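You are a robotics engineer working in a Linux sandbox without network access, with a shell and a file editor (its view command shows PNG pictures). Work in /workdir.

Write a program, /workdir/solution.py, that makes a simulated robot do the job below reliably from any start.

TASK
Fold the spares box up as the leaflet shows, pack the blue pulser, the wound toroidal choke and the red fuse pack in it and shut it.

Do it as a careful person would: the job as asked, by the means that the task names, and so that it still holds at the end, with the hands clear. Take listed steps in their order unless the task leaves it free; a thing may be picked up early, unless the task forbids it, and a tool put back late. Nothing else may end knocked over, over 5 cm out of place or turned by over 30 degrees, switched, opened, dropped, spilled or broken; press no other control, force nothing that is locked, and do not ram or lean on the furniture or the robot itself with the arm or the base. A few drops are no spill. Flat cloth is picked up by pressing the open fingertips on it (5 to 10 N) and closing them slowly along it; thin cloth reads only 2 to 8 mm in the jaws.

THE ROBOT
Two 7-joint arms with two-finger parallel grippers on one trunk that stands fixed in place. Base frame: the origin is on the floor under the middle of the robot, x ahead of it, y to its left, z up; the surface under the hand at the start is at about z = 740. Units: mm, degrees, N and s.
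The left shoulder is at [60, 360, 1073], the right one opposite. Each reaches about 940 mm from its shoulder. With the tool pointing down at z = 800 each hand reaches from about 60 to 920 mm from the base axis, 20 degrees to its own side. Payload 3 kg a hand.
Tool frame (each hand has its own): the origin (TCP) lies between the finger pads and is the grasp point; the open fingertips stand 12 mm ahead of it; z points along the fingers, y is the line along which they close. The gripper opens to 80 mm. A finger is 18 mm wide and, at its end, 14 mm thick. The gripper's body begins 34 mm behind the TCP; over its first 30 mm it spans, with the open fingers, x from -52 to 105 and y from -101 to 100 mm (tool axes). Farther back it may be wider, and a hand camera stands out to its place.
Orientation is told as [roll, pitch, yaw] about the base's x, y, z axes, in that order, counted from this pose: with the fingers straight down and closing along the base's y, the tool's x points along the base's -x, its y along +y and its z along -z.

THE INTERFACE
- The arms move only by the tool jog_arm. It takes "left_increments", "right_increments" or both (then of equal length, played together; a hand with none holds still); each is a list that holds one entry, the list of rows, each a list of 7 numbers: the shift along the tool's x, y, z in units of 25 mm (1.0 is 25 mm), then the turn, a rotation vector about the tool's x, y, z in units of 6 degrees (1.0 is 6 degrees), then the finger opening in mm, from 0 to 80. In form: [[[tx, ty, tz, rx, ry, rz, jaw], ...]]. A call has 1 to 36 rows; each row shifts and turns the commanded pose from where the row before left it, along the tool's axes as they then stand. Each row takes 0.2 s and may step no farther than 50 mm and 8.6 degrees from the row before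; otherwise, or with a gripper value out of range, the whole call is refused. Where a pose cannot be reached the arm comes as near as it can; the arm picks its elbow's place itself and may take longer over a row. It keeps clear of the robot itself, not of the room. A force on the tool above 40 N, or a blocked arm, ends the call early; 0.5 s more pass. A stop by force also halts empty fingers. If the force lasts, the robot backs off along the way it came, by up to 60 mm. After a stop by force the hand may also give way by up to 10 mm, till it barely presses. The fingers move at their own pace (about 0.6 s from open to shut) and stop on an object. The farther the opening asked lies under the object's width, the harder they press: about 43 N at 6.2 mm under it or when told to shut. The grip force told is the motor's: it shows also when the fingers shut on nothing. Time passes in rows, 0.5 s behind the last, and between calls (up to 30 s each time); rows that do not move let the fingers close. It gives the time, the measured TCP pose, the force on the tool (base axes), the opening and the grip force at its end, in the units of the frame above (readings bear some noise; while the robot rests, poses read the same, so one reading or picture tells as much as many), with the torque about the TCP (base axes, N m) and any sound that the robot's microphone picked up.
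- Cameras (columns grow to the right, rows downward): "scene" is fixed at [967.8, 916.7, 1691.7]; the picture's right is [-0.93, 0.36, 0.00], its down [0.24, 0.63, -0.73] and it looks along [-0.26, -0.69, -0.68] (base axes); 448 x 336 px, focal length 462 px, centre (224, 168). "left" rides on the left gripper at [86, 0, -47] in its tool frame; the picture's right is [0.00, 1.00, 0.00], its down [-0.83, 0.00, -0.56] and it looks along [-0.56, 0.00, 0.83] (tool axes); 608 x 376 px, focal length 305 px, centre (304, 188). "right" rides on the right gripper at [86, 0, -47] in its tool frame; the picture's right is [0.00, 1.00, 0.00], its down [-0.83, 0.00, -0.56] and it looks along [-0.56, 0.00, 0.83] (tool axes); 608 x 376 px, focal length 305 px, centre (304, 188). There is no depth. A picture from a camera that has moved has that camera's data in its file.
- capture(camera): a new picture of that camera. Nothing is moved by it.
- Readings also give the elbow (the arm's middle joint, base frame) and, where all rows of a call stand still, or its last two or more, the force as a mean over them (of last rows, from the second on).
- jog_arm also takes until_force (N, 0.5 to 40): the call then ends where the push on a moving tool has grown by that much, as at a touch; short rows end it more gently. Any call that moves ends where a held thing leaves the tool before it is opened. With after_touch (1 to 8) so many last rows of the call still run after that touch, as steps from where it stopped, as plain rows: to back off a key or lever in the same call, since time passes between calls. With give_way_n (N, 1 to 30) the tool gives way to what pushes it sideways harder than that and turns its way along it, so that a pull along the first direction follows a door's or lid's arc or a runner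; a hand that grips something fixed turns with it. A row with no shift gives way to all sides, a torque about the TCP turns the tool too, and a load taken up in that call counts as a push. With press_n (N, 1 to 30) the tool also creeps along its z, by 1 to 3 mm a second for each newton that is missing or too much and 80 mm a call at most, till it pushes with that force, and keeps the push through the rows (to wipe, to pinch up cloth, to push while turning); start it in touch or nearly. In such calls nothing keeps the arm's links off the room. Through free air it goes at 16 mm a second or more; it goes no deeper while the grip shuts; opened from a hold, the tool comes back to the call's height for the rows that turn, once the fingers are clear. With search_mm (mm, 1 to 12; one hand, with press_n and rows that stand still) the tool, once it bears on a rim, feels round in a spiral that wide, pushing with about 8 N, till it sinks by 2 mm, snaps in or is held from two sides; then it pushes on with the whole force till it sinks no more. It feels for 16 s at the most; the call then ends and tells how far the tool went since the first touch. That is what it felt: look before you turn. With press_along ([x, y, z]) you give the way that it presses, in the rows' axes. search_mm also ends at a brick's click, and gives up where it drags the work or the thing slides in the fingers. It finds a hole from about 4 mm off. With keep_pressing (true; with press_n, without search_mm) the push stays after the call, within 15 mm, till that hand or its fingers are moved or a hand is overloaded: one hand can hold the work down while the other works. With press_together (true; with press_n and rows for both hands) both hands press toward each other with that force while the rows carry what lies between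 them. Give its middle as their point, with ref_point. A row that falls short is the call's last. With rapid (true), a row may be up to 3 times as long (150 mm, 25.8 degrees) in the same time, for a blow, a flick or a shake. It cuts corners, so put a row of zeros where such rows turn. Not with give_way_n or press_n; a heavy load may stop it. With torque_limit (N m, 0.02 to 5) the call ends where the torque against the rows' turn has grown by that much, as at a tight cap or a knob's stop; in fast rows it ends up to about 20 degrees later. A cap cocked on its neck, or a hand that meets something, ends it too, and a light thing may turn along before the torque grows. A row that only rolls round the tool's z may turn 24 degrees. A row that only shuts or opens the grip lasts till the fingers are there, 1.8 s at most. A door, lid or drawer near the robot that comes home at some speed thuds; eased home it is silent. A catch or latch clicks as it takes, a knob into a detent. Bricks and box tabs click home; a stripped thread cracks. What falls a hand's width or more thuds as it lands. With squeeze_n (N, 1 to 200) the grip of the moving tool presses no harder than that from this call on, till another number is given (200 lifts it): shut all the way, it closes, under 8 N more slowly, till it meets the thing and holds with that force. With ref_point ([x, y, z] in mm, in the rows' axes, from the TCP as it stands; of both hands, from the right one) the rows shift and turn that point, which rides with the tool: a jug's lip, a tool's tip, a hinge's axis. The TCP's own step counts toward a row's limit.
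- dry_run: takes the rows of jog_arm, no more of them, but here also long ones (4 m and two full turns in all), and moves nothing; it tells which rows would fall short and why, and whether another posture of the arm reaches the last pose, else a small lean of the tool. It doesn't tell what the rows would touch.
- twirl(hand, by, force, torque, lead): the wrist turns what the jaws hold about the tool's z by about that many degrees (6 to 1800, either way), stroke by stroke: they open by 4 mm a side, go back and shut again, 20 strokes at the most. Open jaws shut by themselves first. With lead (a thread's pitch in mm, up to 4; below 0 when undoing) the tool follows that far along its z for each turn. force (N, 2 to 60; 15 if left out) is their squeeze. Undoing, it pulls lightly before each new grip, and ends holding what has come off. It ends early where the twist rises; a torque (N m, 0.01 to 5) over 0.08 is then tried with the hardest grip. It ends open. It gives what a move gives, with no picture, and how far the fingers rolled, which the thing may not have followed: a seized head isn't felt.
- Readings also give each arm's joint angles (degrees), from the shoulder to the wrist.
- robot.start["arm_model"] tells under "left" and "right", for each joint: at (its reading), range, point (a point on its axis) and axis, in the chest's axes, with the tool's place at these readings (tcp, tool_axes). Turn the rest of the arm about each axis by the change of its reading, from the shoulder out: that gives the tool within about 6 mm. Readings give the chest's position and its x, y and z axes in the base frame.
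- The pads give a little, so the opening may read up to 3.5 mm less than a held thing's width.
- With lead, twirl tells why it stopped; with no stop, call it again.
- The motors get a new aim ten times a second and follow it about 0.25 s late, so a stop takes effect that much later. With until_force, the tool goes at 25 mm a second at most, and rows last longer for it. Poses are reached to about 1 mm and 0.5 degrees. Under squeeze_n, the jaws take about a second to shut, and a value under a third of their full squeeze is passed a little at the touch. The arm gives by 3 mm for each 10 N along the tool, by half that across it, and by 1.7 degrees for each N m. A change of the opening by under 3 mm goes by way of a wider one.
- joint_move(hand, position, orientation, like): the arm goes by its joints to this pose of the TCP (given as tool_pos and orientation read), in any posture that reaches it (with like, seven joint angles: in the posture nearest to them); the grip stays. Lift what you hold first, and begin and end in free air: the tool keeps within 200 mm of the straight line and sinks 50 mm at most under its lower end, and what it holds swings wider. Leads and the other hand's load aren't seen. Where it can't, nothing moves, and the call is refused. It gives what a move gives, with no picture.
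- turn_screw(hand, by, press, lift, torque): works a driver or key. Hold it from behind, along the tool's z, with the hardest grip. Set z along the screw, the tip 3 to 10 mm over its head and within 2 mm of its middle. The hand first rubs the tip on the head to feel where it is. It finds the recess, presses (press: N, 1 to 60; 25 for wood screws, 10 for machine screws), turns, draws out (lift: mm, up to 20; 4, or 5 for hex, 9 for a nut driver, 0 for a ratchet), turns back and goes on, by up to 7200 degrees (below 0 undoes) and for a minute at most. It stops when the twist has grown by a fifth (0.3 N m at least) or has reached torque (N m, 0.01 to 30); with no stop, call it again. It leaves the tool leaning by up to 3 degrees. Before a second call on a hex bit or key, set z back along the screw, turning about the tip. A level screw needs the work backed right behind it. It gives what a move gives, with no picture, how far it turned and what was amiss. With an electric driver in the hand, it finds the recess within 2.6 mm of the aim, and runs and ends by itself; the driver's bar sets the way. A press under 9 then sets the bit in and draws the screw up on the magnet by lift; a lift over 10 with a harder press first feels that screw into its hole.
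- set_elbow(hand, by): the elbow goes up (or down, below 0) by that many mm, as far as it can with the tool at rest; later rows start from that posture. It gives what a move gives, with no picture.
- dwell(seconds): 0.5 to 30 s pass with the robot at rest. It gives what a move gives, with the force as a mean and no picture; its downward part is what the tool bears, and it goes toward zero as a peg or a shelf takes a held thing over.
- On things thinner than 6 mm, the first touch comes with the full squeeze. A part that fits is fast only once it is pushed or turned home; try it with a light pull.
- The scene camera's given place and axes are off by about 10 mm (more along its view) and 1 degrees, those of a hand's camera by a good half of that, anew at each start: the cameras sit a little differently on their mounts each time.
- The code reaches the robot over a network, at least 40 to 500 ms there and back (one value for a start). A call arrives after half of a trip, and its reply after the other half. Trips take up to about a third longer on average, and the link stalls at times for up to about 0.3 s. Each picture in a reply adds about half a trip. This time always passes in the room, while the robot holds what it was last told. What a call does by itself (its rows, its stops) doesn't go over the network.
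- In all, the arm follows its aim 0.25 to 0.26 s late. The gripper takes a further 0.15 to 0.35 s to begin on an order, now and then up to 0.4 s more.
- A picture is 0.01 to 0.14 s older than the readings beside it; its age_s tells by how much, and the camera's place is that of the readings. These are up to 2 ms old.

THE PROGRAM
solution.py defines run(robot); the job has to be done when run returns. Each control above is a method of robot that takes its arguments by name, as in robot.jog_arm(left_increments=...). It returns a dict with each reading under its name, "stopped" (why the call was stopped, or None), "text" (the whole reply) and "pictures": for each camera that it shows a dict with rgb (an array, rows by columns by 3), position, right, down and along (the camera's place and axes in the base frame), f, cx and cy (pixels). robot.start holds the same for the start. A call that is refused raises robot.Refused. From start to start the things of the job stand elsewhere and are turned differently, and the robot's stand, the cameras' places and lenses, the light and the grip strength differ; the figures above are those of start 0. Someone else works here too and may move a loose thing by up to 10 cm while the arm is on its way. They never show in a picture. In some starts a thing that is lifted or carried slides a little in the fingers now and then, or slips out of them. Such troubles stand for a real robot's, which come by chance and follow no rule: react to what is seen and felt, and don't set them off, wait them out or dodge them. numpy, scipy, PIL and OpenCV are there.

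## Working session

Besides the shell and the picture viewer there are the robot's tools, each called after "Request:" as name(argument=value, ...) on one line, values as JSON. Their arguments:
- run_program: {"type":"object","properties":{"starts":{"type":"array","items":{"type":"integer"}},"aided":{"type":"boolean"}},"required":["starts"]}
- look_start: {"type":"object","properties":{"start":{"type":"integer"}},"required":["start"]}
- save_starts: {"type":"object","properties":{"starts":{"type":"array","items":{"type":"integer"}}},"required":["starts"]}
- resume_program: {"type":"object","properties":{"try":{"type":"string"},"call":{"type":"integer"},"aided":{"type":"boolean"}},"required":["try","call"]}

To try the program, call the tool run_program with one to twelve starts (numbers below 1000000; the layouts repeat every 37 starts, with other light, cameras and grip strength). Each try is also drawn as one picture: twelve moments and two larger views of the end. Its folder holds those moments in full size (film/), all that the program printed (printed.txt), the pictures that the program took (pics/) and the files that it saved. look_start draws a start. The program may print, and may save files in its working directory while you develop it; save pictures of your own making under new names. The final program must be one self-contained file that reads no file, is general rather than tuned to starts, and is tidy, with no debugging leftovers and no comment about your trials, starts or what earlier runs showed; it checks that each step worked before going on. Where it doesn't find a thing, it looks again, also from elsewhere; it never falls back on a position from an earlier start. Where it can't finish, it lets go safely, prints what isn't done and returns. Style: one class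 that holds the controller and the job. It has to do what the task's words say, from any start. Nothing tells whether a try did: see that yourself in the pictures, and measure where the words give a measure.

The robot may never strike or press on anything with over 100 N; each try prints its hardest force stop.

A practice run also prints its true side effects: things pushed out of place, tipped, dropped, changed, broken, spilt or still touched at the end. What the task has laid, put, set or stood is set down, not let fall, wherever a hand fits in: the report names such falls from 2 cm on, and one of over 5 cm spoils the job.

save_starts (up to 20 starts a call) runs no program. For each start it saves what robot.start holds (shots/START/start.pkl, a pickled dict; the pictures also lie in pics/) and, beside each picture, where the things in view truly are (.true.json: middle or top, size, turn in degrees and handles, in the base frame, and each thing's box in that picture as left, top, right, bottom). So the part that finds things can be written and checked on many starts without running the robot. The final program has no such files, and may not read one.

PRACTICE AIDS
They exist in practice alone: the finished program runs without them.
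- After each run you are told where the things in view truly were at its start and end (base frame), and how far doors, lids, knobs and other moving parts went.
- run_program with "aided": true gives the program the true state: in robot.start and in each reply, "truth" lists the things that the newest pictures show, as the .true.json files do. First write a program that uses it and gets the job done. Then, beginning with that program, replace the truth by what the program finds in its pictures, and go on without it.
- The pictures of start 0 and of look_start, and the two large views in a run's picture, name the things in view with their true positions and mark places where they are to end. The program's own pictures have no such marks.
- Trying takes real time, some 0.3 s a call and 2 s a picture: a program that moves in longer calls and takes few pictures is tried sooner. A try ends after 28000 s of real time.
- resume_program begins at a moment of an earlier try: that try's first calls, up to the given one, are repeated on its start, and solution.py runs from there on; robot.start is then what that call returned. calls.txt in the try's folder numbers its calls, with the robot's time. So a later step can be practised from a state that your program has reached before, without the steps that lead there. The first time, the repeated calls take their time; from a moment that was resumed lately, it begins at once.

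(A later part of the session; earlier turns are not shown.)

```bash
cd /workdir && wc -l src/*.py dev/*.py && cat src/a_head.py
```

```text
   174 src/a_head.py
   212 src/b_motion.py
   144 src/c_vision.py
   456 src/d_job.py
     3 src/e_run.py
    64 dev/aid.py
    30 dev/clr.py
    23 dev/e1.py
    16 dev/e10.py
     5 dev/e11.py
     8 dev/e12.py
     2 dev/e13.py
    14 dev/e14.py
    19 dev/e15.py
    28 dev/e2.py
    22 dev/e3.py
    19 dev/e4.py
    21 dev/e5.py
    29 dev/e6.py
    19 dev/e7.py
    33 dev/e8.py
    51 dev/e9.py
     6 dev/ed.py
    11 dev/gap.py
    12 dev/gap2.py
    24 dev/kin.py
    14 dev/lay.py
    21 dev/lay2.py
   101 dev/lib.py
   104 dev/lib2.py
    18 dev/need.py
    87 dev/paper.py
    20 dev/sheet.py
   254 dev/st.py
    14 dev/tools.py
    12 dev/top.py
     8 dev/v1.py
    31 dev/vis.py
  2129 total
"""Folds the spares box up, packs the three parts into it and shuts it.

The job is planned in the box frame: its origin lies on the table under the middle of the box's
floor, y points to the lid and z up. The "lid hand" works from the +y and -x sides and the "tray
hand" from the -y and +x sides; x is mirrored where that keeps the arms from crossing.

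A hand's pose is [x, y, z, az, lx, ly, jaw]: the point between the fingertips, the azimuth of its
camera, the lean of its wrist toward x and y, and the opening. Units are mm, degrees and N.
"""
import itertools
import re

import cv2
import numpy as np
from scipy.optimize import differential_evolution
from scipy.spatial.transform import Rotation

HANDS = ('left', 'right')
CAMERAS = (*HANDS, 'scene')
BACKDROP, INNER_FACE, OUTER_FACE = range(3)
FINGER_ROW = 284  # the fingers fill a hand's picture from here down
CAMERA_SPREAD = (5, 5, 5, .7, .7, .7, 2.5)
POSE = ('x', 'y', 'z', 'az', 'lx', 'ly', 'jaw')
TABLE = 740.0
SHOULDER = {'left': np.array([60., 360, 1073]), 'right': np.array([60., -360, 1073])}
MID_AZIMUTH = {'left': 97., 'right': 263.}  # the middle of each wrist's range
ARM_SPAN = 708.0  # shoulder to wrist, a little short of stretched
HIGH_Z = 260.0  # fingertips at this height keep the gripper above the leaflet
PARKING = {'left': ((430, 340), (440, 430)), 'right': ((410, -170), (440, -260))}
FINGER = 9.0  # half a finger's width
FINGER_END = 14.0  # a fingertip's thickness
SKIM = 0.9  # height at which a fingertip meets the edge of flat card

# The blank's creases, and the widths of the panels beyond them.
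SIDE_X, SIDE_WIDTH = 81.5, 48.3
WING_X, WING_WIDTH = 77.0, 39.5
FLAP_Y, FLAP_WIDTH = 275.2, 39.8
EAR_Y, WALL_Y, TOP_Y, INNER_Y = 75.7, 79.1, 127.2, 133.8
CARD = 3.0

# Each panel's parent, outward azimuth and outline from its crease on. Only the half at +x is given.
HALF_BLANK = {
    'floor': (None, 90, [(SIDE_X, -WALL_Y), (SIDE_X, WALL_Y)]),
    'front wall': ('floor', -90, [(83, -WALL_Y), (83, -TOP_Y)]),
    'wall top': ('front wall', -90, [(78.5, -TOP_Y), (78.5, -INNER_Y)]),
    'inner wall': ('wall top', -90, [(78.5, -INNER_Y), (75.5, -180)]),
    'back wall': ('floor', 90, [(SIDE_X, WALL_Y), (SIDE_X, TOP_Y)]),
    'lid': ('back wall', 90, [(WING_X, TOP_Y), (WING_X, FLAP_Y)]),
    'flap': ('lid', 90, [(72, FLAP_Y), (61, 315)]),
    '{} side': ('floor', 0, [(SIDE_X, -EAR_Y), (129.8, -EAR_Y), (129.8, EAR_Y), (SIDE_X, EAR_Y)]),
    '{} front ear': ('{} side', -90, [(84.7, -EAR_Y), (84.7, -135), (118, -135), (127.8, -116), (127.8, -EAR_Y)]),
    '{} back ear': ('{} side', 90, [(84.7, EAR_Y), (84.7, 131), (118, 131), (127.8, 112), (127.8, EAR_Y)]),
    '{} wing': ('lid', 0, [(WING_X, 132), (92, 137), (105, 152), (116.5, 174), (116.5, 254), (WING_X, 270)]),
}

# The angles at which a panel may come to rest.
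RANGES = {'side': (0, 115), 'front ear': (-45, 115), 'back ear': (-45, 115), 'wing': (0, 125), 'flap': (0, 110),
          'front wall': (0, 93), 'wall top': (0, 95), 'inner wall': (0, 125), 'back wall': (0, 92), 'lid': (-5, 94)}

# Size of each part, and its place in the box with the camera's azimuth there.
PARTS = {'blue pulser': (46, 55, 21), 'wound toroidal choke': (42, 42, 20), 'red fuse pack': (52, 30, 20)}
PLACES = {'blue pulser': (20, -28, -90), 'wound toroidal choke': (26, 40, -90), 'red fuse pack': (-39, 12, 180)}

# The leaflet's printed face, from the middle of its foot; it leans back toward +y.
LEAFLET = np.array([(-210, 0, 0), (210, 0, 0), (210, 134, 265), (-210, 134, 265)], float)

# The gripper's body, its camera and the wrist: spans in the tool's x and y and in height over the fingertips.
HAND_BOXES = [((-27, 27), (-100, 100), (46, 115)), ((-52, 105), (-25, 25), (52, 100)), ((-52, 52), (-52, 52), (115, 280))]


def vec(*values):
    return np.array(values, float)


def unit(v):
    return v / np.linalg.norm(v)


def cos(degrees):
    return np.cos(np.radians(degrees))


def sin(degrees):
    return np.sin(np.radians(degrees))


def heading(degrees):
    return vec(cos(degrees), sin(degrees))


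def azimuth(v):
    return np.degrees(np.arctan2(v[1], v[0]))


def wrap(angle, middle=0.0):
    return (angle - middle + 180) % 360 - 180 + middle


def ramp(value, nought, one):
    return np.clip((value - nought) / (one - nought), 0, 1)


def sample(image, pixels):
    return cv2.remap(image.astype(np.float32, copy=False), pixels.astype(np.float32), None, cv2.INTER_LINEAR,
                     borderMode=cv2.BORDER_REPLICATE)


def rotation(rotvec):
    return cv2.Rodrigues(np.radians(np.asarray(rotvec, float)))[0]


def along_outline(corners, spacing):
    """Points along a closed outline, and the outline's direction at each."""
    points, directions = [], []
    for start, end in zip(corners, np.roll(corners, -1, 0)):
        count = int(np.linalg.norm(end - start) / spacing) + 1
        points += [start + (end - start) * (i + .5) / count for i in range(count)]
        directions += [unit(end - start)] * count
    return np.array(points), np.array(directions)


def rectangle(centre, yaw, size, z):
    corners = np.array([(-1, -1, 0), (1, -1, 0), (1, 1, 0), (-1, 1, 0)]) * size / 2
    return corners @ rotation((0, 0, yaw)).T + (*centre[:2], z)


def whole_blank():
    """Each panel's parent, a point on its crease, the crease's direction and the outline in the card's middle plane."""
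    panels = {}
    for name, (parent, az, half) in HALF_BLANK.items():
        for word, side in (('left', -1), ('right', 1)):
            corners = half if '{}' in name else half + [(-x, y) for x, y in half[::-1]]
            outline = np.array([(side * x, y, CARD / 2) for x, y in corners])
            panels[name.format(word)] = parent and parent.format(word), outline[0], vec(sin(az), -side * cos(az), 0), outline
    return panels


def edge_samples(outline):
    """Pairs of close points along the edges of both faces."""
    points, directions = along_outline(outline, 7)
    pairs = np.stack([points, points + directions], 1)
    return np.concatenate([pairs + (0, 0, side * CARD / 2) for side in (-1, 1)])


PANELS = whole_blank()
EDGE_SAMPLES = {name: edge_samples(panel[3]) for name, panel in PANELS.items()}


def lowest(cost, bounds, guess, effort):
    guess = np.clip(guess, bounds[:, 0] + 1e-6, bounds[:, 1] - 1e-6)
    return differential_evolution(cost, bounds, x0=guess, popsize=7, maxiter=effort, tol=0, polish=False, seed=0).x


def prepared(camera, picture):
    """A picture, cut off above the fingers, with the colour maps that the fits use."""
    rgb = picture['rgb'][:FINGER_ROW if camera in HANDS else None]
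    red, green, blue = np.moveaxis(np.log(cv2.GaussianBlur(rgb.astype(np.float32), (0, 0), .9) + 6), 2, 0)
    warmth, tint = red - blue, green - (red + blue) / 2
    greyish = (abs(warmth) < .3) & (abs(tint) < .1)
    if greyish.any():
        warmth, tint = warmth - np.percentile(warmth[greyish], 25), tint - np.median(tint[greyish])
    brown = ramp(warmth, .25, .42) * ramp(tint, -.08, -.02) * ramp(tint, .28, .2)
    step = 9 if camera in HANDS else 5
    grid = np.mgrid[4:rgb.shape[1]:step, 4:rgb.shape[0]:step].reshape(2, -1).T
    return dict(picture, camera=camera, position=vec(*picture['position']),
                axes=np.column_stack([picture[key] for key in ('right', 'down', 'along')]),
                light=green, warmth=warmth, tint=tint, grid=grid, brown=cv2.blur(brown, (5, 5))[grid[:, 1], grid[:, 0]])


def to(x=None, y=None, z=None, **more):
    """A waypoint in the box frame; what it leaves out stays as it is. n is its least number of rows."""
    return {key: value for key, value in dict(x=x, y=y, z=z, **more).items() if value is not None}
```

```bash
cd /workdir && cat src/b_motion.py
```

```text
class BoxPacker:
    def __init__(self, robot):
        self.robot = robot
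        self.reading = robot.start
        self.aim = {hand: self.measured(hand) for hand in HANDS}
        self.origin, self.yaw, self.mirror = vec(0, 0, TABLE), 0.0, 1
        self.lid_hand, self.tray_hand = HANDS
        self.first_origin = self.origin
        self.angle = dict.fromkeys(PANELS, 0.0)
        self.free_z = 130.0
        self.parts, self.leaflet = {}, None
        self.camera_fix = {camera: np.zeros(7) for camera in CAMERAS}  # shift, turn, per cent of focal length

    # ------------------------------------------------------------------ frames

    @property
    def box_axes(self):
        return rotation((0, 0, self.yaw)) * (self.mirror, 1, 1)

    @staticmethod
    def tool_axes(pose):
        return rotation((-pose[5], pose[4], 0)) @ rotation((0, 0, pose[3])) * (1, -1, -1)

    def other(self, hand):
        return HANDS[1 - HANDS.index(hand)]

    def measured(self, hand):
        axes = Rotation.from_euler('xyz', self.reading[hand + '_orientation'], degrees=True).as_matrix()
        axes = axes * (-1, 1, -1)
        up = -axes[:, 2]
        lean = heading(azimuth(up)) * np.degrees(np.arctan2(np.hypot(*up[:2]), up[2]))
        camera = azimuth(rotation((lean[1], -lean[0], 0)) @ axes[:, 0])
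        return vec(*(self.reading[hand + '_tool_pos'] - 12 * up), wrap(camera, MID_AZIMUTH[hand]), *lean,
                   np.clip(self.reading[hand + '_width'], 0, 80))

    def in_box(self, pose):
        axes = self.box_axes.T
        return vec(*axes @ (pose[:3] - self.origin), azimuth(axes[:2, :2] @ heading(pose[3])),
                   *axes[:2, :2] @ pose[4:6], pose[6])

    def in_base(self, hand, pose):
        axes = self.box_axes
        camera = wrap(azimuth(axes[:2, :2] @ heading(pose[3])), MID_AZIMUTH[hand])
        return vec(*(axes @ pose[:3] + self.origin), camera, *axes[:2, :2] @ pose[4:6], pose[6])

    def resolve(self, hand, waypoint, before=None):
        """The pose in the base frame that a waypoint stands for."""
        local = self.in_box(self.aim[hand] if before is None else before)
        return self.in_base(hand, vec(*(waypoint.get(key, value) for key, value in zip(POSE, local))))

    def waypoint(self, pose):
        return dict(zip(POSE, self.in_box(pose)))

    def place(self, hand):
        return self.in_box(self.measured(hand))

    def force(self, hand):
        return self.box_axes.T @ self.reading[hand + '_force']

    def wrist(self, hand, pose):
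        axes = self.tool_axes(pose)
        top = pose[:3] - 222 * axes[:, 2]
        return top + 88 * unit(axes[:, :2] @ axes[:, :2].T @ (SHOULDER[hand] - top))

    def stretch(self, hand, pose):
        return np.linalg.norm(self.wrist(hand, pose) - SHOULDER[hand])

    def within_reach(self, hand, waypoint):
        """The waypoint, drawn toward the shoulder as far as it has to be."""
        pose = self.resolve(hand, waypoint)
        while self.stretch(hand, pose) > ARM_SPAN:
            pose[:2] += 4 * unit((SHOULDER[hand] - pose[:3])[:2])
        return dict(waypoint, **to(*self.in_box(pose)[:2]))

    def share_work(self):
        """The lid goes to the hand on the side that it points to."""
        leftward = heading(azimuth(self.origin) + 83)
        self.lid_hand, self.tray_hand = HANDS if heading(self.yaw + 90) @ leftward > 0 else HANDS[::-1]
        self.mirror = -1 if (heading(self.yaw) @ leftward > 0) == (self.lid_hand == 'left') else 1

    # ------------------------------------------------------------------ motion

    def interpolate(self, hand, waypoints, before=None):
        pose, poses = self.aim[hand] if before is None else before, []
        for waypoint in waypoints:
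            goal = self.resolve(hand, waypoint, pose)
            step = goal - pose
            rows = np.ceil(max(np.linalg.norm(step[:3]) / 40, np.linalg.norm(step[3:6]) / 7.5, waypoint.get('n', 1)))
            poses += [vec(*(pose + step * i / rows)[:6], goal[6]) for i in range(1, int(rows) + 1)]
            pose = goal
        return poses

    def increments(self, pose, poses):
        rows = []
        for goal in poses:
            old, new = self.tool_axes(pose), self.tool_axes(goal)
            shift = goal[:3] - pose[:3] - 12 * (new[:, 2] - old[:, 2])
            turn = Rotation.from_matrix(old.T @ new).as_rotvec(degrees=True)
            rows.append(vec(*old.T @ shift / 25, *turn / 6, goal[6]).tolist())
            pose = goal
        return [rows]

    def jog(self, tracks, **options):
        rows = {hand + '_increments': self.increments(self.aim[hand], poses) for hand, poses in tracks.items()}
        self.reading = self.robot.jog_arm(**rows, **options)
        self.aim.update({hand: poses[-1].copy() for hand, poses in tracks.items()})
        text = self.reading['text']
        if self.reading['stopped'] or 'out of reach' in text:
            for hand in HANDS:
                self.aim[hand][:6] = self.measured(hand)[:6]
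        return text

    def move(self, paths, resumes=2, **options):
        """Leads the hands through their waypoints together, going on after a passing jolt. Returns what was told."""
        tracks = {hand: self.interpolate(hand, waypoints) for hand, waypoints in paths.items()}
        told = ''
        while any(tracks.values()):
            rows = max(map(len, tracks.values()))
            tracks = {hand: poses + poses[-1:] * (rows - len(poses)) for hand, poses in tracks.items()}
            before = {hand: self.aim[hand].copy() for hand in HANDS}
            text = self.jog({hand: poses[:36] for hand, poses in tracks.items()}, **options)
            told += text
            if not self.reading['stopped']:
                if any(np.linalg.norm((poses[:36][-1] - self.aim[hand])[:3]) > 6 for hand, poses in tracks.items()):
                    raise InterruptedError('a hand could not reach its place')
                tracks = {hand: poses[36:] for hand, poses in tracks.items()}
                continue
            if resumes == 0 or 'blocked' in self.reading['stopped']:
                raise InterruptedError('a hand was stopped')
            resumes -= 1
            row = re.search(r'row (\d+)', self.reading['stopped'])
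            done = max(0, (int(row.group(1)) if row else min(rows, 36)) - 2)
            for hand in HANDS:
                rest = ([before[hand]] + tracks[hand])[done:] if hand in tracks else [before[hand]]
                tracks[hand] = [self.aim[hand] + (rest[0] - self.aim[hand]) * i / 4 for i in (1, 2, 3)] + rest
        return told

    def go(self, hand, *waypoints, **options):
        return self.move({hand: waypoints}, **options)

    def travel(self, hand, *waypoints):
        """Moves a hand through free air. Near the shoulder the elbow swings out, so it is raised again every few rows."""
        poses = self.interpolate(hand, waypoints)
        while poses:
            rows = 4 if min(self.stretch(hand, pose) for pose in poses[:12]) < 480 else 12
            self.go(hand, *map(self.waypoint, poses[:rows]), resumes=0)
            poses = poses[rows:]
            outward = unit(np.cross((0, 0, SHOULDER[hand][1]), self.wrist(hand, self.aim[hand]) - SHOULDER[hand]))
            if not -130 < (self.reading[hand + '_elbow'] - SHOULDER[hand]) @ outward < (25 if rows == 4 else 80):
                self.reading = self.robot.set_elbow(hand=hand, by=100)

    def upward(self, hand):
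        return to(z=max(self.free_z, self.aim[hand][2] - TABLE), n=3)

    def rise(self):
        try:
            self.move({hand: [self.upward(hand)] for hand in HANDS})
        except InterruptedError:
            back = {hand: self.aim[hand] + vec(*25 * unit(SHOULDER[hand] - self.aim[hand][:3]), 0, 0, 0, 0) for hand in HANDS}
            self.move({hand: [to(*self.in_box(back[hand])[:3], n=3), self.upward(hand)] for hand in HANDS})

    def station(self, places):
        """Brings both hands above new places. Where one has to turn, they first make room for each other."""
        places = {hand: dict(place, z=self.free_z) for hand, place in places.items()}
        goals = {hand: self.resolve(hand, places[hand]) for hand in HANDS}
        paths = {hand: [self.upward(hand)] for hand in HANDS}
        steps = [goals[hand] - self.aim[hand] for hand in HANDS]
        if any(abs(step[3]) > 20 or step[2] < -50 for step in steps):
            rows = int(max(max(abs(step[3]) / 7, np.linalg.norm(step[:3]) / 35) for step in steps)) + 1
            for poses, n in ((self.aim, 4), (goals, rows)):
                local = {hand: self.in_box(poses[hand]) for hand in HANDS}
                apart = unit(vec(-1, 1))
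                lack = max(0, 250 - (local[self.lid_hand] - local[self.tray_hand])[:2] @ apart)
                for hand, share in ((self.lid_hand, .5), (self.tray_hand, -.5)):
                    x, y = local[hand][:2] + apart * lack * share
                    via = to(x, y, self.upward(hand)['z'], az=local[hand][3], lx=0, ly=0, n=n)
                    paths[hand].append(self.within_reach(hand, via))
        self.move({hand: paths[hand] + [dict(places[hand], n=4)] for hand in HANDS})
        for hand in HANDS:
            self.aim[hand][:6] += .4 * (self.measured(hand) - self.aim[hand])[:6]
        return places

    def hold_and_reach(self, worker, start, hold, height=CARD, press=20):
        """The worker goes down to its start while the other hand pins the card to the table."""
        holder = self.other(worker)
        self.station({worker: start, holder: hold})
        rows = int(self.free_z / 35) + 1
        touch = height + FINGER * sin(np.hypot(hold['lx'], hold['ly']))
        self.move({worker: [dict(start, z=start['z'] + 9, n=rows), to(z=start['z'] + 3, n=3), to(z=start['z'], n=4)],
                   holder: [dict(hold, z=touch + 8, n=rows), to(z=touch + 1, n=3), to(z=touch - press / 2.3, n=4)]})
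        if self.force(holder)[2] < .8 * press:
            self.bear_on(holder, lambda depth: to(z=touch - depth), vec(0, 0, 1), press / 2.3 + 2.5, press - 1)

    def skim_table(self, hand, dip):
        """Brings the fingertips' lowest corner, dip under their middle, to just above the table top."""
        for _ in range(4):
            z = self.place(hand)[2] - dip
            if z < 1.4 and self.force(hand)[2] < 3:
                return
            self.aim[hand][2] += z - SKIM if z >= 1.4 else -.7
            self.go(hand, to(z=SKIM + dip, n=max(1, int(z * 1.5))))

    def bear_on(self, hand, waypoint_at, away, depth, push):
        """Pushes deeper until the card pushes back along `away`; returns the depth that it took."""
        lack = 0
        for _ in range(3):
            depth += min(2.5, lack / 1.5)
            self.go(hand, dict(waypoint_at(depth), n=4), to(n=2))
            lack = push - self.force(hand) @ away
            if lack < 2.5:
                break
        return depth
```

```bash
cd /workdir && cat src/c_vision.py
```

```text
    # ------------------------------------------------------------------ seeing the box

    def panel_frames(self, angles):
        """For each panel, the axes and shift that take it from the flat blank to its place in the base frame."""
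        frames = {}
        for name, (parent, point, axis, _) in PANELS.items():
            turn, (axes, shift) = rotation(axis * angles[name]), frames[parent] if parent else (self.box_axes, self.origin)
            frames[name] = axes @ turn, axes @ (point - turn @ point) + shift
        return frames

    def outlines(self, angles):
        return {name: PANELS[name][3] @ axes.T + shift for name, (axes, shift) in self.panel_frames(angles).items()}

    def look(self, camera):
        return prepared(camera, self.robot.capture(camera=camera)['pictures'][camera])

    def camera(self, view):
        """A view's eye, axes and focal length, with the corrections found for its camera."""
        fix = self.camera_fix[view['camera']]
        return view['position'] + view['axes'] @ fix[:3], view['axes'] @ rotation(fix[3:6]), view['f'] * (1 + fix[6] / 100)

    def project(self, view, points):
        eye, axes, focal = self.camera(view)
        seen = (points - eye) @ axes
        return focal * seen[..., :2] / np.maximum(seen[..., 2:], 1) + (view['cx'], view['cy'])

    def rays(self, view, pixels):
        eye, axes, focal = self.camera(view)
        return eye, (pixels - (view['cx'], view['cy'])) / focal @ axes[:, :2].T + axes[:, 2]

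    def cast(self, frames, eye, rays):
        """How far each ray goes till it meets the box, and what it meets: BACKDROP, INNER_FACE or OUTER_FACE."""
        depth, face = np.full(len(rays), np.inf), np.full(len(rays), BACKDROP)
        for name, (axes, shift) in frames.items():
            corners = PANELS[name][3] @ axes.T + shift - eye
            walls = np.cross(corners, np.roll(corners, 1, 0))
            inside = np.flatnonzero((walls * np.sign(walls[0] @ corners[1]) @ rays.T > 0).all(0))
            height = corners[0] @ axes[:, 2]
            distance = height / (rays[inside] @ axes[:, 2])
            nearer = distance < depth[inside]
            depth[inside[nearer]], face[inside[nearer]] = distance[nearer], INNER_FACE if height < 0 else OUTER_FACE
        return depth, face

    def estimate(self):
        return np.concatenate([self.origin[:2], [self.yaw, *self.angle.values()], *self.camera_fix.values()])

    def assume(self, estimate):
        self.origin, self.yaw = vec(*estimate[:2], TABLE), estimate[2]
        self.angle = dict(zip(PANELS, estimate[3:]))
        self.camera_fix = dict(zip(CAMERAS, estimate[3 + len(PANELS):].reshape(len(CAMERAS), -1)))

    def mismatch(self, views):
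        """In how many grid points the pictures and the estimate differ about where the card's brown side shows."""
        frames = self.panel_frames(self.angle)
        return sum(abs((self.cast(frames, *self.rays(view, view['grid']))[1] == INNER_FACE) - view['brown']).sum()
                   for view in views)

    def search(self, views, shift, turn, ranges, effort=20):
        """Seeks the box within this shift and turn of its last place, with these panels anywhere in their ranges."""
        start = self.estimate()
        free = [0, 1, 2] + [3 + list(PANELS).index(panel) for panel in ranges]
        bounds = np.array([(value - span, value + span) for value, span in zip(start, (shift, shift, turn))] + [*ranges.values()])

        def cost(values):
            estimate = start.copy()
            estimate[free] = values
            self.assume(estimate)
            return self.mismatch(views) + 8 * np.sum(abs(values - start[free]) / np.ptp(bounds, axis=1))

        return cost(lowest(cost, bounds, start[free], effort))

    def edge_points(self):
        return np.concatenate([EDGE_SAMPLES[name] @ axes.T + shift for name, (axes, shift) in self.panel_frames(self.angle).items()])

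    def edge_offsets(self, view, points, blur):
        """For pairs of points along edges: the normal in the picture, the way to the edge seen there, and its weight."""
        pixels = self.project(view, points)
        normals = (pixels[:, 1] - pixels[:, 0])[:, ::-1] * (1, -1)
        normals /= np.linalg.norm(normals, axis=1, keepdims=True) + 1e-9
        steps = np.arange(-2.5 * blur - 1, 2.5 * blur + 1.1, .5)
        lines = pixels[:, :1] + steps[:, None] * normals[:, None]
        light, warmth = (np.gradient(sample(view[key], lines), .5, axis=1) for key in ('light', 'warmth'))
        contrast = np.hypot(light, 1.5 * warmth)
        peaks = (contrast[:, 1:-1] > contrast[:, :-2]) & (contrast[:, 1:-1] >= contrast[:, 2:])
        weights = peaks * ramp(contrast[:, 1:-1], .012, .1) * np.exp(-.5 * (steps[1:-1] / blur) ** 2)
        total = weights.sum(1)
        return normals, weights @ steps[1:-1] / (total + 1e-9), total / (total + .15)

    def in_sight(self, view, points, margin=3):
        pixels, eye = self.project(view, points), self.camera(view)[0]
        framed = ((pixels > margin) & (pixels < vec(*view['light'].shape[::-1]) - margin)).all(1)
        return framed & (self.cast(self.panel_frames(self.angle), eye, points - eye)[0] > .999)

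    def refine(self, views, spread, blurs):
        """Draws the box's edges onto those in the pictures. Returns the share of them that each picture bears out."""
        start, free = self.estimate(), np.flatnonzero(spread)
        for blur in blurs:
            estimate, points = self.estimate(), self.edge_points()
            shown = [self.in_sight(view, points[:, 0]) for view in views]
            found = [self.edge_offsets(view, points, blur) for view in views]

            def across(trial):
                self.assume(trial)
                moved = self.edge_points()[:, 0]
                return np.concatenate([(self.project(view, moved) * edges[0]).sum(1) for view, edges in zip(views, found)])

            slopes = (np.array([across(estimate + .1 * nudge) for nudge in np.eye(len(start))[free]]) - across(estimate)) / .1
            offsets, weights = (np.concatenate([edges[i] for edges in found]) for i in (1, 2))
            weighted = slopes * weights * np.concatenate(shown) / (2 * blur) ** 2
            stiffness = spread[free] ** -2.
            estimate[free] += np.linalg.solve(weighted @ slopes.T + np.diag(stiffness),
                                              weighted @ offsets + stiffness * (start - estimate)[free])
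            self.assume(estimate)
        return [edges[2][seen].mean() for edges, seen in zip(found, shown) if seen.sum() > 40]

    def find_blank(self, views):
        """Seeks the flat blank all over the table."""
        found = []
        for self.yaw in (0, 90, 180, 270):
            self.origin = vec(580, 0, TABLE)
            found.append((self.search(views, 280, 55, {}, 12), self.yaw, self.origin))
        _, self.yaw, self.origin = min(found, key=lambda option: option[0])

    def calibrate(self, views):
        spread = np.r_[30, 30, 5, np.zeros(len(PANELS)), np.outer((1, 1, 2), CAMERA_SPREAD).ravel()]
        return self.refine(views, spread, (14, 12, 10, 8, 8, 6, 6, 4, 4, 3, 3, 2, 2, 1.5, 1.5))

    def fit_box(self, views, panels, shift=10, turn=4):
        self.search(views, shift, turn, {panel: RANGES[panel.split(' ', panel.startswith(HANDS))[-1]] for panel in panels})
        loose = [0 if name == 'floor' else 12 if name in panels else 5 if abs(angle) > 8 else .5 for name, angle in self.angle.items()]
        return self.refine(views, np.r_[5, 5, 2, loose, np.zeros(7 * len(CAMERAS))], (7, 5, 5, 4, 3, 3, 2, 2, 1.5))

    def look_over(self):
        """Pictures along and across the flat blank; the hands get there by a high way."""
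        views, x = [], self.stagger()
        for self.free_z, lid, tray in ((HIGH_Z, to(-x - 20, 125, az=90), to(x + 20, -115, az=-90)),
                                       (150.0, to(-130, 35, az=180), to(90, -35, az=0))):
            self.station({hand: self.within_reach(hand, dict(place, z=self.free_z, lx=0, ly=0, jaw=80))
                          for hand, place in ((self.lid_hand, lid), (self.tray_hand, tray))})
            views += [self.look(hand) for hand in HANDS]
        self.free_z = 130.0
        return views
```

```bash
cd /workdir && sed -n 1,240p src/d_job.py
```

```text
    # ------------------------------------------------------------------ folding

    def step(self, what, done, action, panels=(), tries=3):
        """Repeats an action until the pictures show that it has worked."""
        for _ in range(tries):
            if done():
                return
            try:
                action()
            except InterruptedError as trouble:
                print(f'{what}: {trouble}')
                self.let_go()
            self.rise()
            self.survey(panels)
        if not done():
            raise RuntimeError(what)

    def crowding(self, axis):
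        """From 0 to 1, how much room to the side the far arm needs when the hands work along the box's x or y."""
        in_line = self.box_axes[:2, axis] @ unit(self.origin[:2]) * (-1, 1)[axis]
        far_hand = self.lid_hand if in_line > 0 else self.tray_hand
        return np.interp(abs(in_line), {'left': (.85, 1), 'right': (.55, .92)}[far_hand], (0, 1))

    def stagger(self):
        return 15 + 30 * self.crowding(1)

    def crease(self, panel):
        """Hand, point on the crease, outward azimuth, width and the hand's lean along the crease, to its own side."""
        if panel == 'flap':
            return self.lid_hand, vec(-15, FLAP_Y), 90, FLAP_WIDTH, vec(-14, 0)
        side = -1 if 'left' in panel else 1
        hand = self.lid_hand if side < 0 else self.tray_hand
        if 'side' in panel:
            def room(y):
                pose = self.in_base(hand, vec(side * (SIDE_X + SIDE_WIDTH + 16), y, 0, 90 - 90 * side, 0, 0, 30))
                return min(8, self.clearance(hand, pose, self.obstacles())) - abs(y + side * 30 * self.crowding(0)) / 20

            return hand, vec(side * SIDE_X, max(range(-50, 51, 5), key=room)), 90 - 90 * side, SIDE_WIDTH, vec(0, 0)
        if side < 0:
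            return hand, vec(-WING_X, 200 + 25 * self.crowding(0)), 180, WING_WIDTH, vec(0, 0)
        return hand, vec(WING_X, 200), 0, WING_WIDTH, vec(0, -12)

    def lift_edge(self, hand, across, outward, width, angle):
        """Catches a flat panel's edge by friction and bends it up, so that a gap stays under it."""
        for _ in range(3):
            self.skim_table(hand, across(0, 0)['z'])
            depth = self.bear_on(hand, lambda d: across(FINGER + width - d, SKIM), vec(*outward, 0), 6, 13)
            arc = np.r_[2, 5, 8, 12, np.linspace(17, angle, 4)]
            self.go(hand, *(across(FINGER + width * cos(a) - depth, SKIM + width * sin(a)) for a in arc))
            caught = self.force(hand) @ vec(*outward, 1) > 3
            self.origin = self.origin - self.box_axes[:, :2] @ outward * (depth - 3)
            self.go(hand, across(width + 17, 4 + width * sin(angle), n=3), across(width + 17, 7, n=2),
                    across(width + 17, 2.5, n=2))
            if caught:
                return

    def fold_panel(self, panel, bend_to, lean, hold_at, hold_lean):
        """Folds a side, wing or flap by bend_to degrees, from which it springs back by about two fifths."""
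        hand, hinge, az, width, sway = self.crease(panel)
        outward, dip = heading(az), FINGER_END * sin(np.linalg.norm(sway))

        def across(distance, z, tilt=0, **more):
            lx, ly = tilt * outward + sway
            return to(*(hinge + outward * distance), z + dip, lx=lx, ly=ly, **more)

        def under_edge(angle):
            return across(FINGER + (width - 4) * cos(angle), max(2.5, (width - 4) * sin(angle) - 6.5),
                          np.interp(angle, (12, 60), (0, min(lean, 10))))

        def on_face(angle, **more):
            radius, off = .66 * width, CARD / 2 + FINGER * abs(sin(angle + lean))
            return across(radius * cos(angle) + off * sin(angle), radius * sin(angle) - off * cos(angle), lean, **more)

        lx, ly = -hold_lean * outward
        hold = to(*hinge + hold_at, az=az + 180, lx=lx, ly=ly, jaw=80 if 'side' in panel else 60)
        now = self.angle[panel]
        first = float(np.clip(now - 15, 12, 60))
        start = across(width + 15, SKIM if now < 10 else under_edge(first)['z'] - dip, az=az, jaw=0 if dip else 30)
        self.hold_and_reach(hand, start, hold)
        if now < 10:
            self.lift_edge(hand, across, outward, width, 38)
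        path = [dict(under_edge(first), n=3)] + [under_edge(a) for a in np.linspace(first, 76, 8)[1:]]
        if bend_to > 90:
            sweep = np.linspace(95, bend_to, 2 + int(bend_to - 95) // 15)
            path += [on_face(a, n=2) for a in sweep] + [to(n=14)]
            path += [on_face(a) for a in sweep[::-2]] + [across(22, .8 * width, lean, n=2)]
        self.go(hand, *path, across(width + 15, width, n=3))

    def fold_sides(self):
        left, right, y = 'left side', 'right side', 65 * self.crowding(0)
        self.step('raising the first side', lambda: self.angle[left] > 22,
                  lambda: self.fold_panel(left, 76, 10, (112, -y), 8), [left])
        self.step('folding the second side', lambda: self.angle[right] > 72,
                  lambda: self.fold_panel(right, 158, 15, (-115, y), 12), [right])
        self.step('folding the first side', lambda: self.angle[left] > 72,
                  lambda: self.fold_panel(left, 158, 20, (128, -y), 0), [left])

    def fold_ear(self, side, end, bend_to):
        """Swings an ear inward with the pad of the outer finger; low at first, lest the side lean in."""
        hand, jaw = self.lid_hand if end > 0 else self.tray_hand, 32

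        def at(angle, z):
            off = CARD / 2 + 7 * abs(cos(angle)) + FINGER * abs(sin(angle))
            return to(side * (SIDE_X - 40 * sin(angle) + off * cos(angle) - 7 - jaw / 2),
                      end * (EAR_Y + 40 * cos(angle) + off * sin(angle)), z)

        hold = to(end * min(self.stagger(), 35), -end * 115, az=-end * 90, lx=0, ly=-end * 18, jaw=70)
        self.hold_and_reach(hand, dict(at(-36, 11), az=end * 90, lx=0, ly=end * 12, jaw=jaw), hold)
        self.go(hand, *(at(a, 11) for a in (-15, 0, 15, 30, 45)), at(60, 14), at(75, 18), at(90, 20),
                *(at(a, 20) for a in np.linspace(102, bend_to, 5)), to(n=18),
                *(at(a, 24) for a in np.linspace(bend_to - 15, 45, 5)))

    def fold_ears(self):
        for end, name, bend_to, least in ((-1, 'front', 154, 65), (1, 'back', 154, 65)):
            for side, ear in ((-1, f'left {name} ear'), (1, f'right {name} ear')):
                self.step(f'folding a {name} ear', lambda: self.angle[ear] > least,
                          lambda: self.fold_ear(side, end, bend_to), [ear])

    def back_hold(self):
        return to(-self.stagger(), 114, az=90, lx=0, ly=20, jaw=50)

    def curl_front(self):
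        """Creases the inner wall and stands it up. Pushing down on its edge keeps the narrow wall top from giving way."""
        hand, width = self.tray_hand, 46

        def across(distance, z, **more):
            return to(0, -INNER_Y - distance, z, **more)

        def on_edge(angle):
            overlap = np.interp(angle, (25, 90), (5, 18))
            return across(FINGER - 4 + width * cos(angle), max(2.5, 2 + width * sin(angle) - overlap))

        def on_face(angle):
            return across(*(vec(FINGER, 3) + 27 * heading(angle) + CARD / 2 * heading(angle - 90)), n=2)

        now = self.front_slope()
        first = float(np.clip(now - 20, 12, 50))
        start = across(width + 15, SKIM if now < 12 else on_edge(first)['z'], az=-90, lx=0, ly=0, jaw=12)
        self.hold_and_reach(hand, start, self.back_hold())
        if now < 12:
            self.lift_edge(hand, across, vec(0, -1), width, 52)
        self.go(hand, dict(on_edge(first), n=3), *(on_edge(a) for a in np.linspace(first, 90, 10)[1:]),
                *(on_face(a) for a in (115, 132, 149)), to(n=8), across(2, 32, n=2), across(28, 55, n=2))

    def front_slope(self):
        return self.angle['front wall'] + self.angle['wall top'] + self.angle['inner wall']

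    def raise_front(self):
        hand = self.tray_hand

        def at(angle):
            return to(0, -WALL_Y - 50 * cos(angle) + 20 * sin(angle / 9), 22 + 49 * sin(angle), ly=angle / 9)

        self.hold_and_reach(hand, to(0, -135, 22, az=0, lx=0, ly=0, jaw=60), self.back_hold())
        self.go(hand, to(y=-130, jaw=0, n=6), *(at(a) for a in np.linspace(10, 88, 9)), to(n=10),
                to(y=-105, jaw=70, ly=0, n=4), to(y=-115, z=110, n=2))

    def roll_front(self):
        """Stands the front wall up, rolls the inner wall over the ears and down, and presses its tabs into the slots."""
        hand, x = self.tray_hand, max(0, self.stagger() - 22)

        def pad(y, z, lean=-15, jaw=60, n=2):
            """Places the end of the inner finger's pad."""
            return to(x, y - jaw / 2 * cos(lean), z + jaw / 2 * sin(lean), ly=lean, jaw=jaw, n=n)

        on_back_ears = to(0, EAR_Y + 2, az=90, lx=0, ly=20, jaw=80)
        self.hold_and_reach(hand, dict(pad(-160, 57), az=0, lx=0), on_back_ears, height=48, press=12)
        self.go(self.lid_hand, to(y=EAR_Y - 1, z=42, jaw=61, n=5))
        self.go(hand, pad(-124, 58, n=3), pad(-103, 65), pad(-70, 66, n=3), pad(-58, 55), pad(-54, 42),
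                pad(-51, 29, jaw=50), pad(-53, 18, -17, 36, 3))
        told = self.go(hand, to(y=-73, z=13, jaw=0, n=3), to(n=2))
        told += self.go(hand, to(y=-EAR_Y, z=11, ly=-8, n=4))
        told += self.go(hand, to(y=-EAR_Y, z=10, ly=0, n=4))
        self.go(self.lid_hand, to(y=84, z=56, n=2), to(-20, 115, 80, n=2))
        for _ in range(3):
            told += self.go(hand, to(z=3, n=3)) + self.go(hand, to(n=3), to(z=-7, n=6), to(n=4), squeeze_n=2)
            told += self.go(hand, to(z=0, n=4), squeeze_n=200)
            if 'click' in told:
                break
        self.go(hand, to(z=9, n=2), to(jaw=70, n=4))

    def fold_front(self):
        panels = ['front wall', 'wall top', 'inner wall']
        self.step('lifting the inner wall', lambda: self.front_slope() > 55, self.curl_front, panels)
        self.step('raising the front wall', lambda: self.angle['front wall'] > 28, self.raise_front, panels)
        self.step('locking the inner wall', lambda: self.front_slope() > 255, self.roll_front, panels)

    def slide_needed(self, lid_points, tray_points, least, most):
        """The slide along y that brings these (x, y, lx, ly) in reach, best between least and most from the first place."""
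        slid = self.box_axes[:, 1] @ (self.origin - self.first_origin)

        def excess(slide):
            return max(self.stretch(hand, self.in_base(hand, vec(x, y + slide, 0, 0, lx, ly, 0))) - ARM_SPAN
                       for hand, points in ((self.lid_hand, lid_points), (self.tray_hand, tray_points))
                       for x, y, lx, ly in points)

        wanted = np.clip(slid, least, most) - slid
        return min(wanted + np.arange(-240, 240, 5.), key=lambda slide: (max(0, excess(slide)), abs(slide - wanted)))

    def slide_blank(self, distance):
        """Draws the flat blank along its own length, with the fingertips of both hands pressed on it."""
        y = 0 if distance > 0 else -115
        places = self.station({self.lid_hand: to(-35, y + 240, az=90, lx=0, ly=0, jaw=60),
                               self.tray_hand: to(35, y, az=-90, lx=0, ly=0, jaw=60)})
        self.move({hand: [dict(place, z=12), to(z=5, n=3), to(z=0, n=3),
                          to(y=place['y'] + distance, n=int(abs(distance) / 8) + 2), to(z=12, n=3)]
                   for hand, place in places.items()})
        self.origin = self.origin + self.box_axes[:, 1] * distance * .8

    def slide_tray(self, distance):
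        """Draws the box along its own length by its front wall."""
        hand, grip, rows = self.tray_hand, to(0, -EAR_Y, az=0, lx=0, ly=0, jaw=50), int(abs(distance) / 20) + 2
        self.station({hand: grip, self.lid_hand: to(-70, 130 + max(distance, 0), az=90, lx=0, ly=0, jaw=50)})
        self.go(hand, dict(grip, z=22, n=5), to(jaw=0, n=5), to(y=distance - EAR_Y, n=rows), to(n=2), to(jaw=50, n=4))
        self.origin = self.origin + self.box_axes[:, 1] * distance

    def bring_in_reach(self, slide, *needs):
        self.step('sliding the box into reach', lambda: abs(self.slide_needed(*needs)) < 18,
                  lambda: slide(self.slide_needed(*needs)))

    def raise_lid(self):
        """Folds the back wall: one hand holds a side while the other swings the lid up by its flap."""
        hand, holder = self.lid_hand, self.tray_hand

        def at(angle, **more):
            lean = max(0, angle - 25) * (.45 - .12 * self.crowding(0))
            tip = vec(WALL_Y, CARD / 2) + (FLAP_Y - WALL_Y) * heading(angle) + 12.5 * heading(90 + lean)
            return to(-40, *tip, lx=0, ly=-lean, **more)

        self.station({hand: dict(at(0), y=FLAP_Y + 8, az=180, jaw=60),
                      holder: to(SIDE_X, -50, az=-90, lx=0, ly=-18, jaw=40)})
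        self.move({hand: [to(z=14, n=5), at(0, jaw=0, n=6)], holder: [to(z=28, n=5), to(jaw=0, n=6)]})
        self.free_z = 200.0
        self.go(hand, *(at(a) for a in range(6, 97, 5)), to(n=17))
        self.go(hand, *(at(a) for a in range(88, 39, -6)), to(jaw=70, n=4), to(z=self.free_z, n=3))
        self.go(holder, to(jaw=40, n=3))

    def fold_lid(self):
        self.bring_in_reach(self.slide_tray, [(-134, 200, 0, 0), (-15, 332, -14, 0)],
                            [(134, 200, 0, -12), (47, 192, 16, 0), (0, -EAR_Y, 0, 0)], -80, -70)
```

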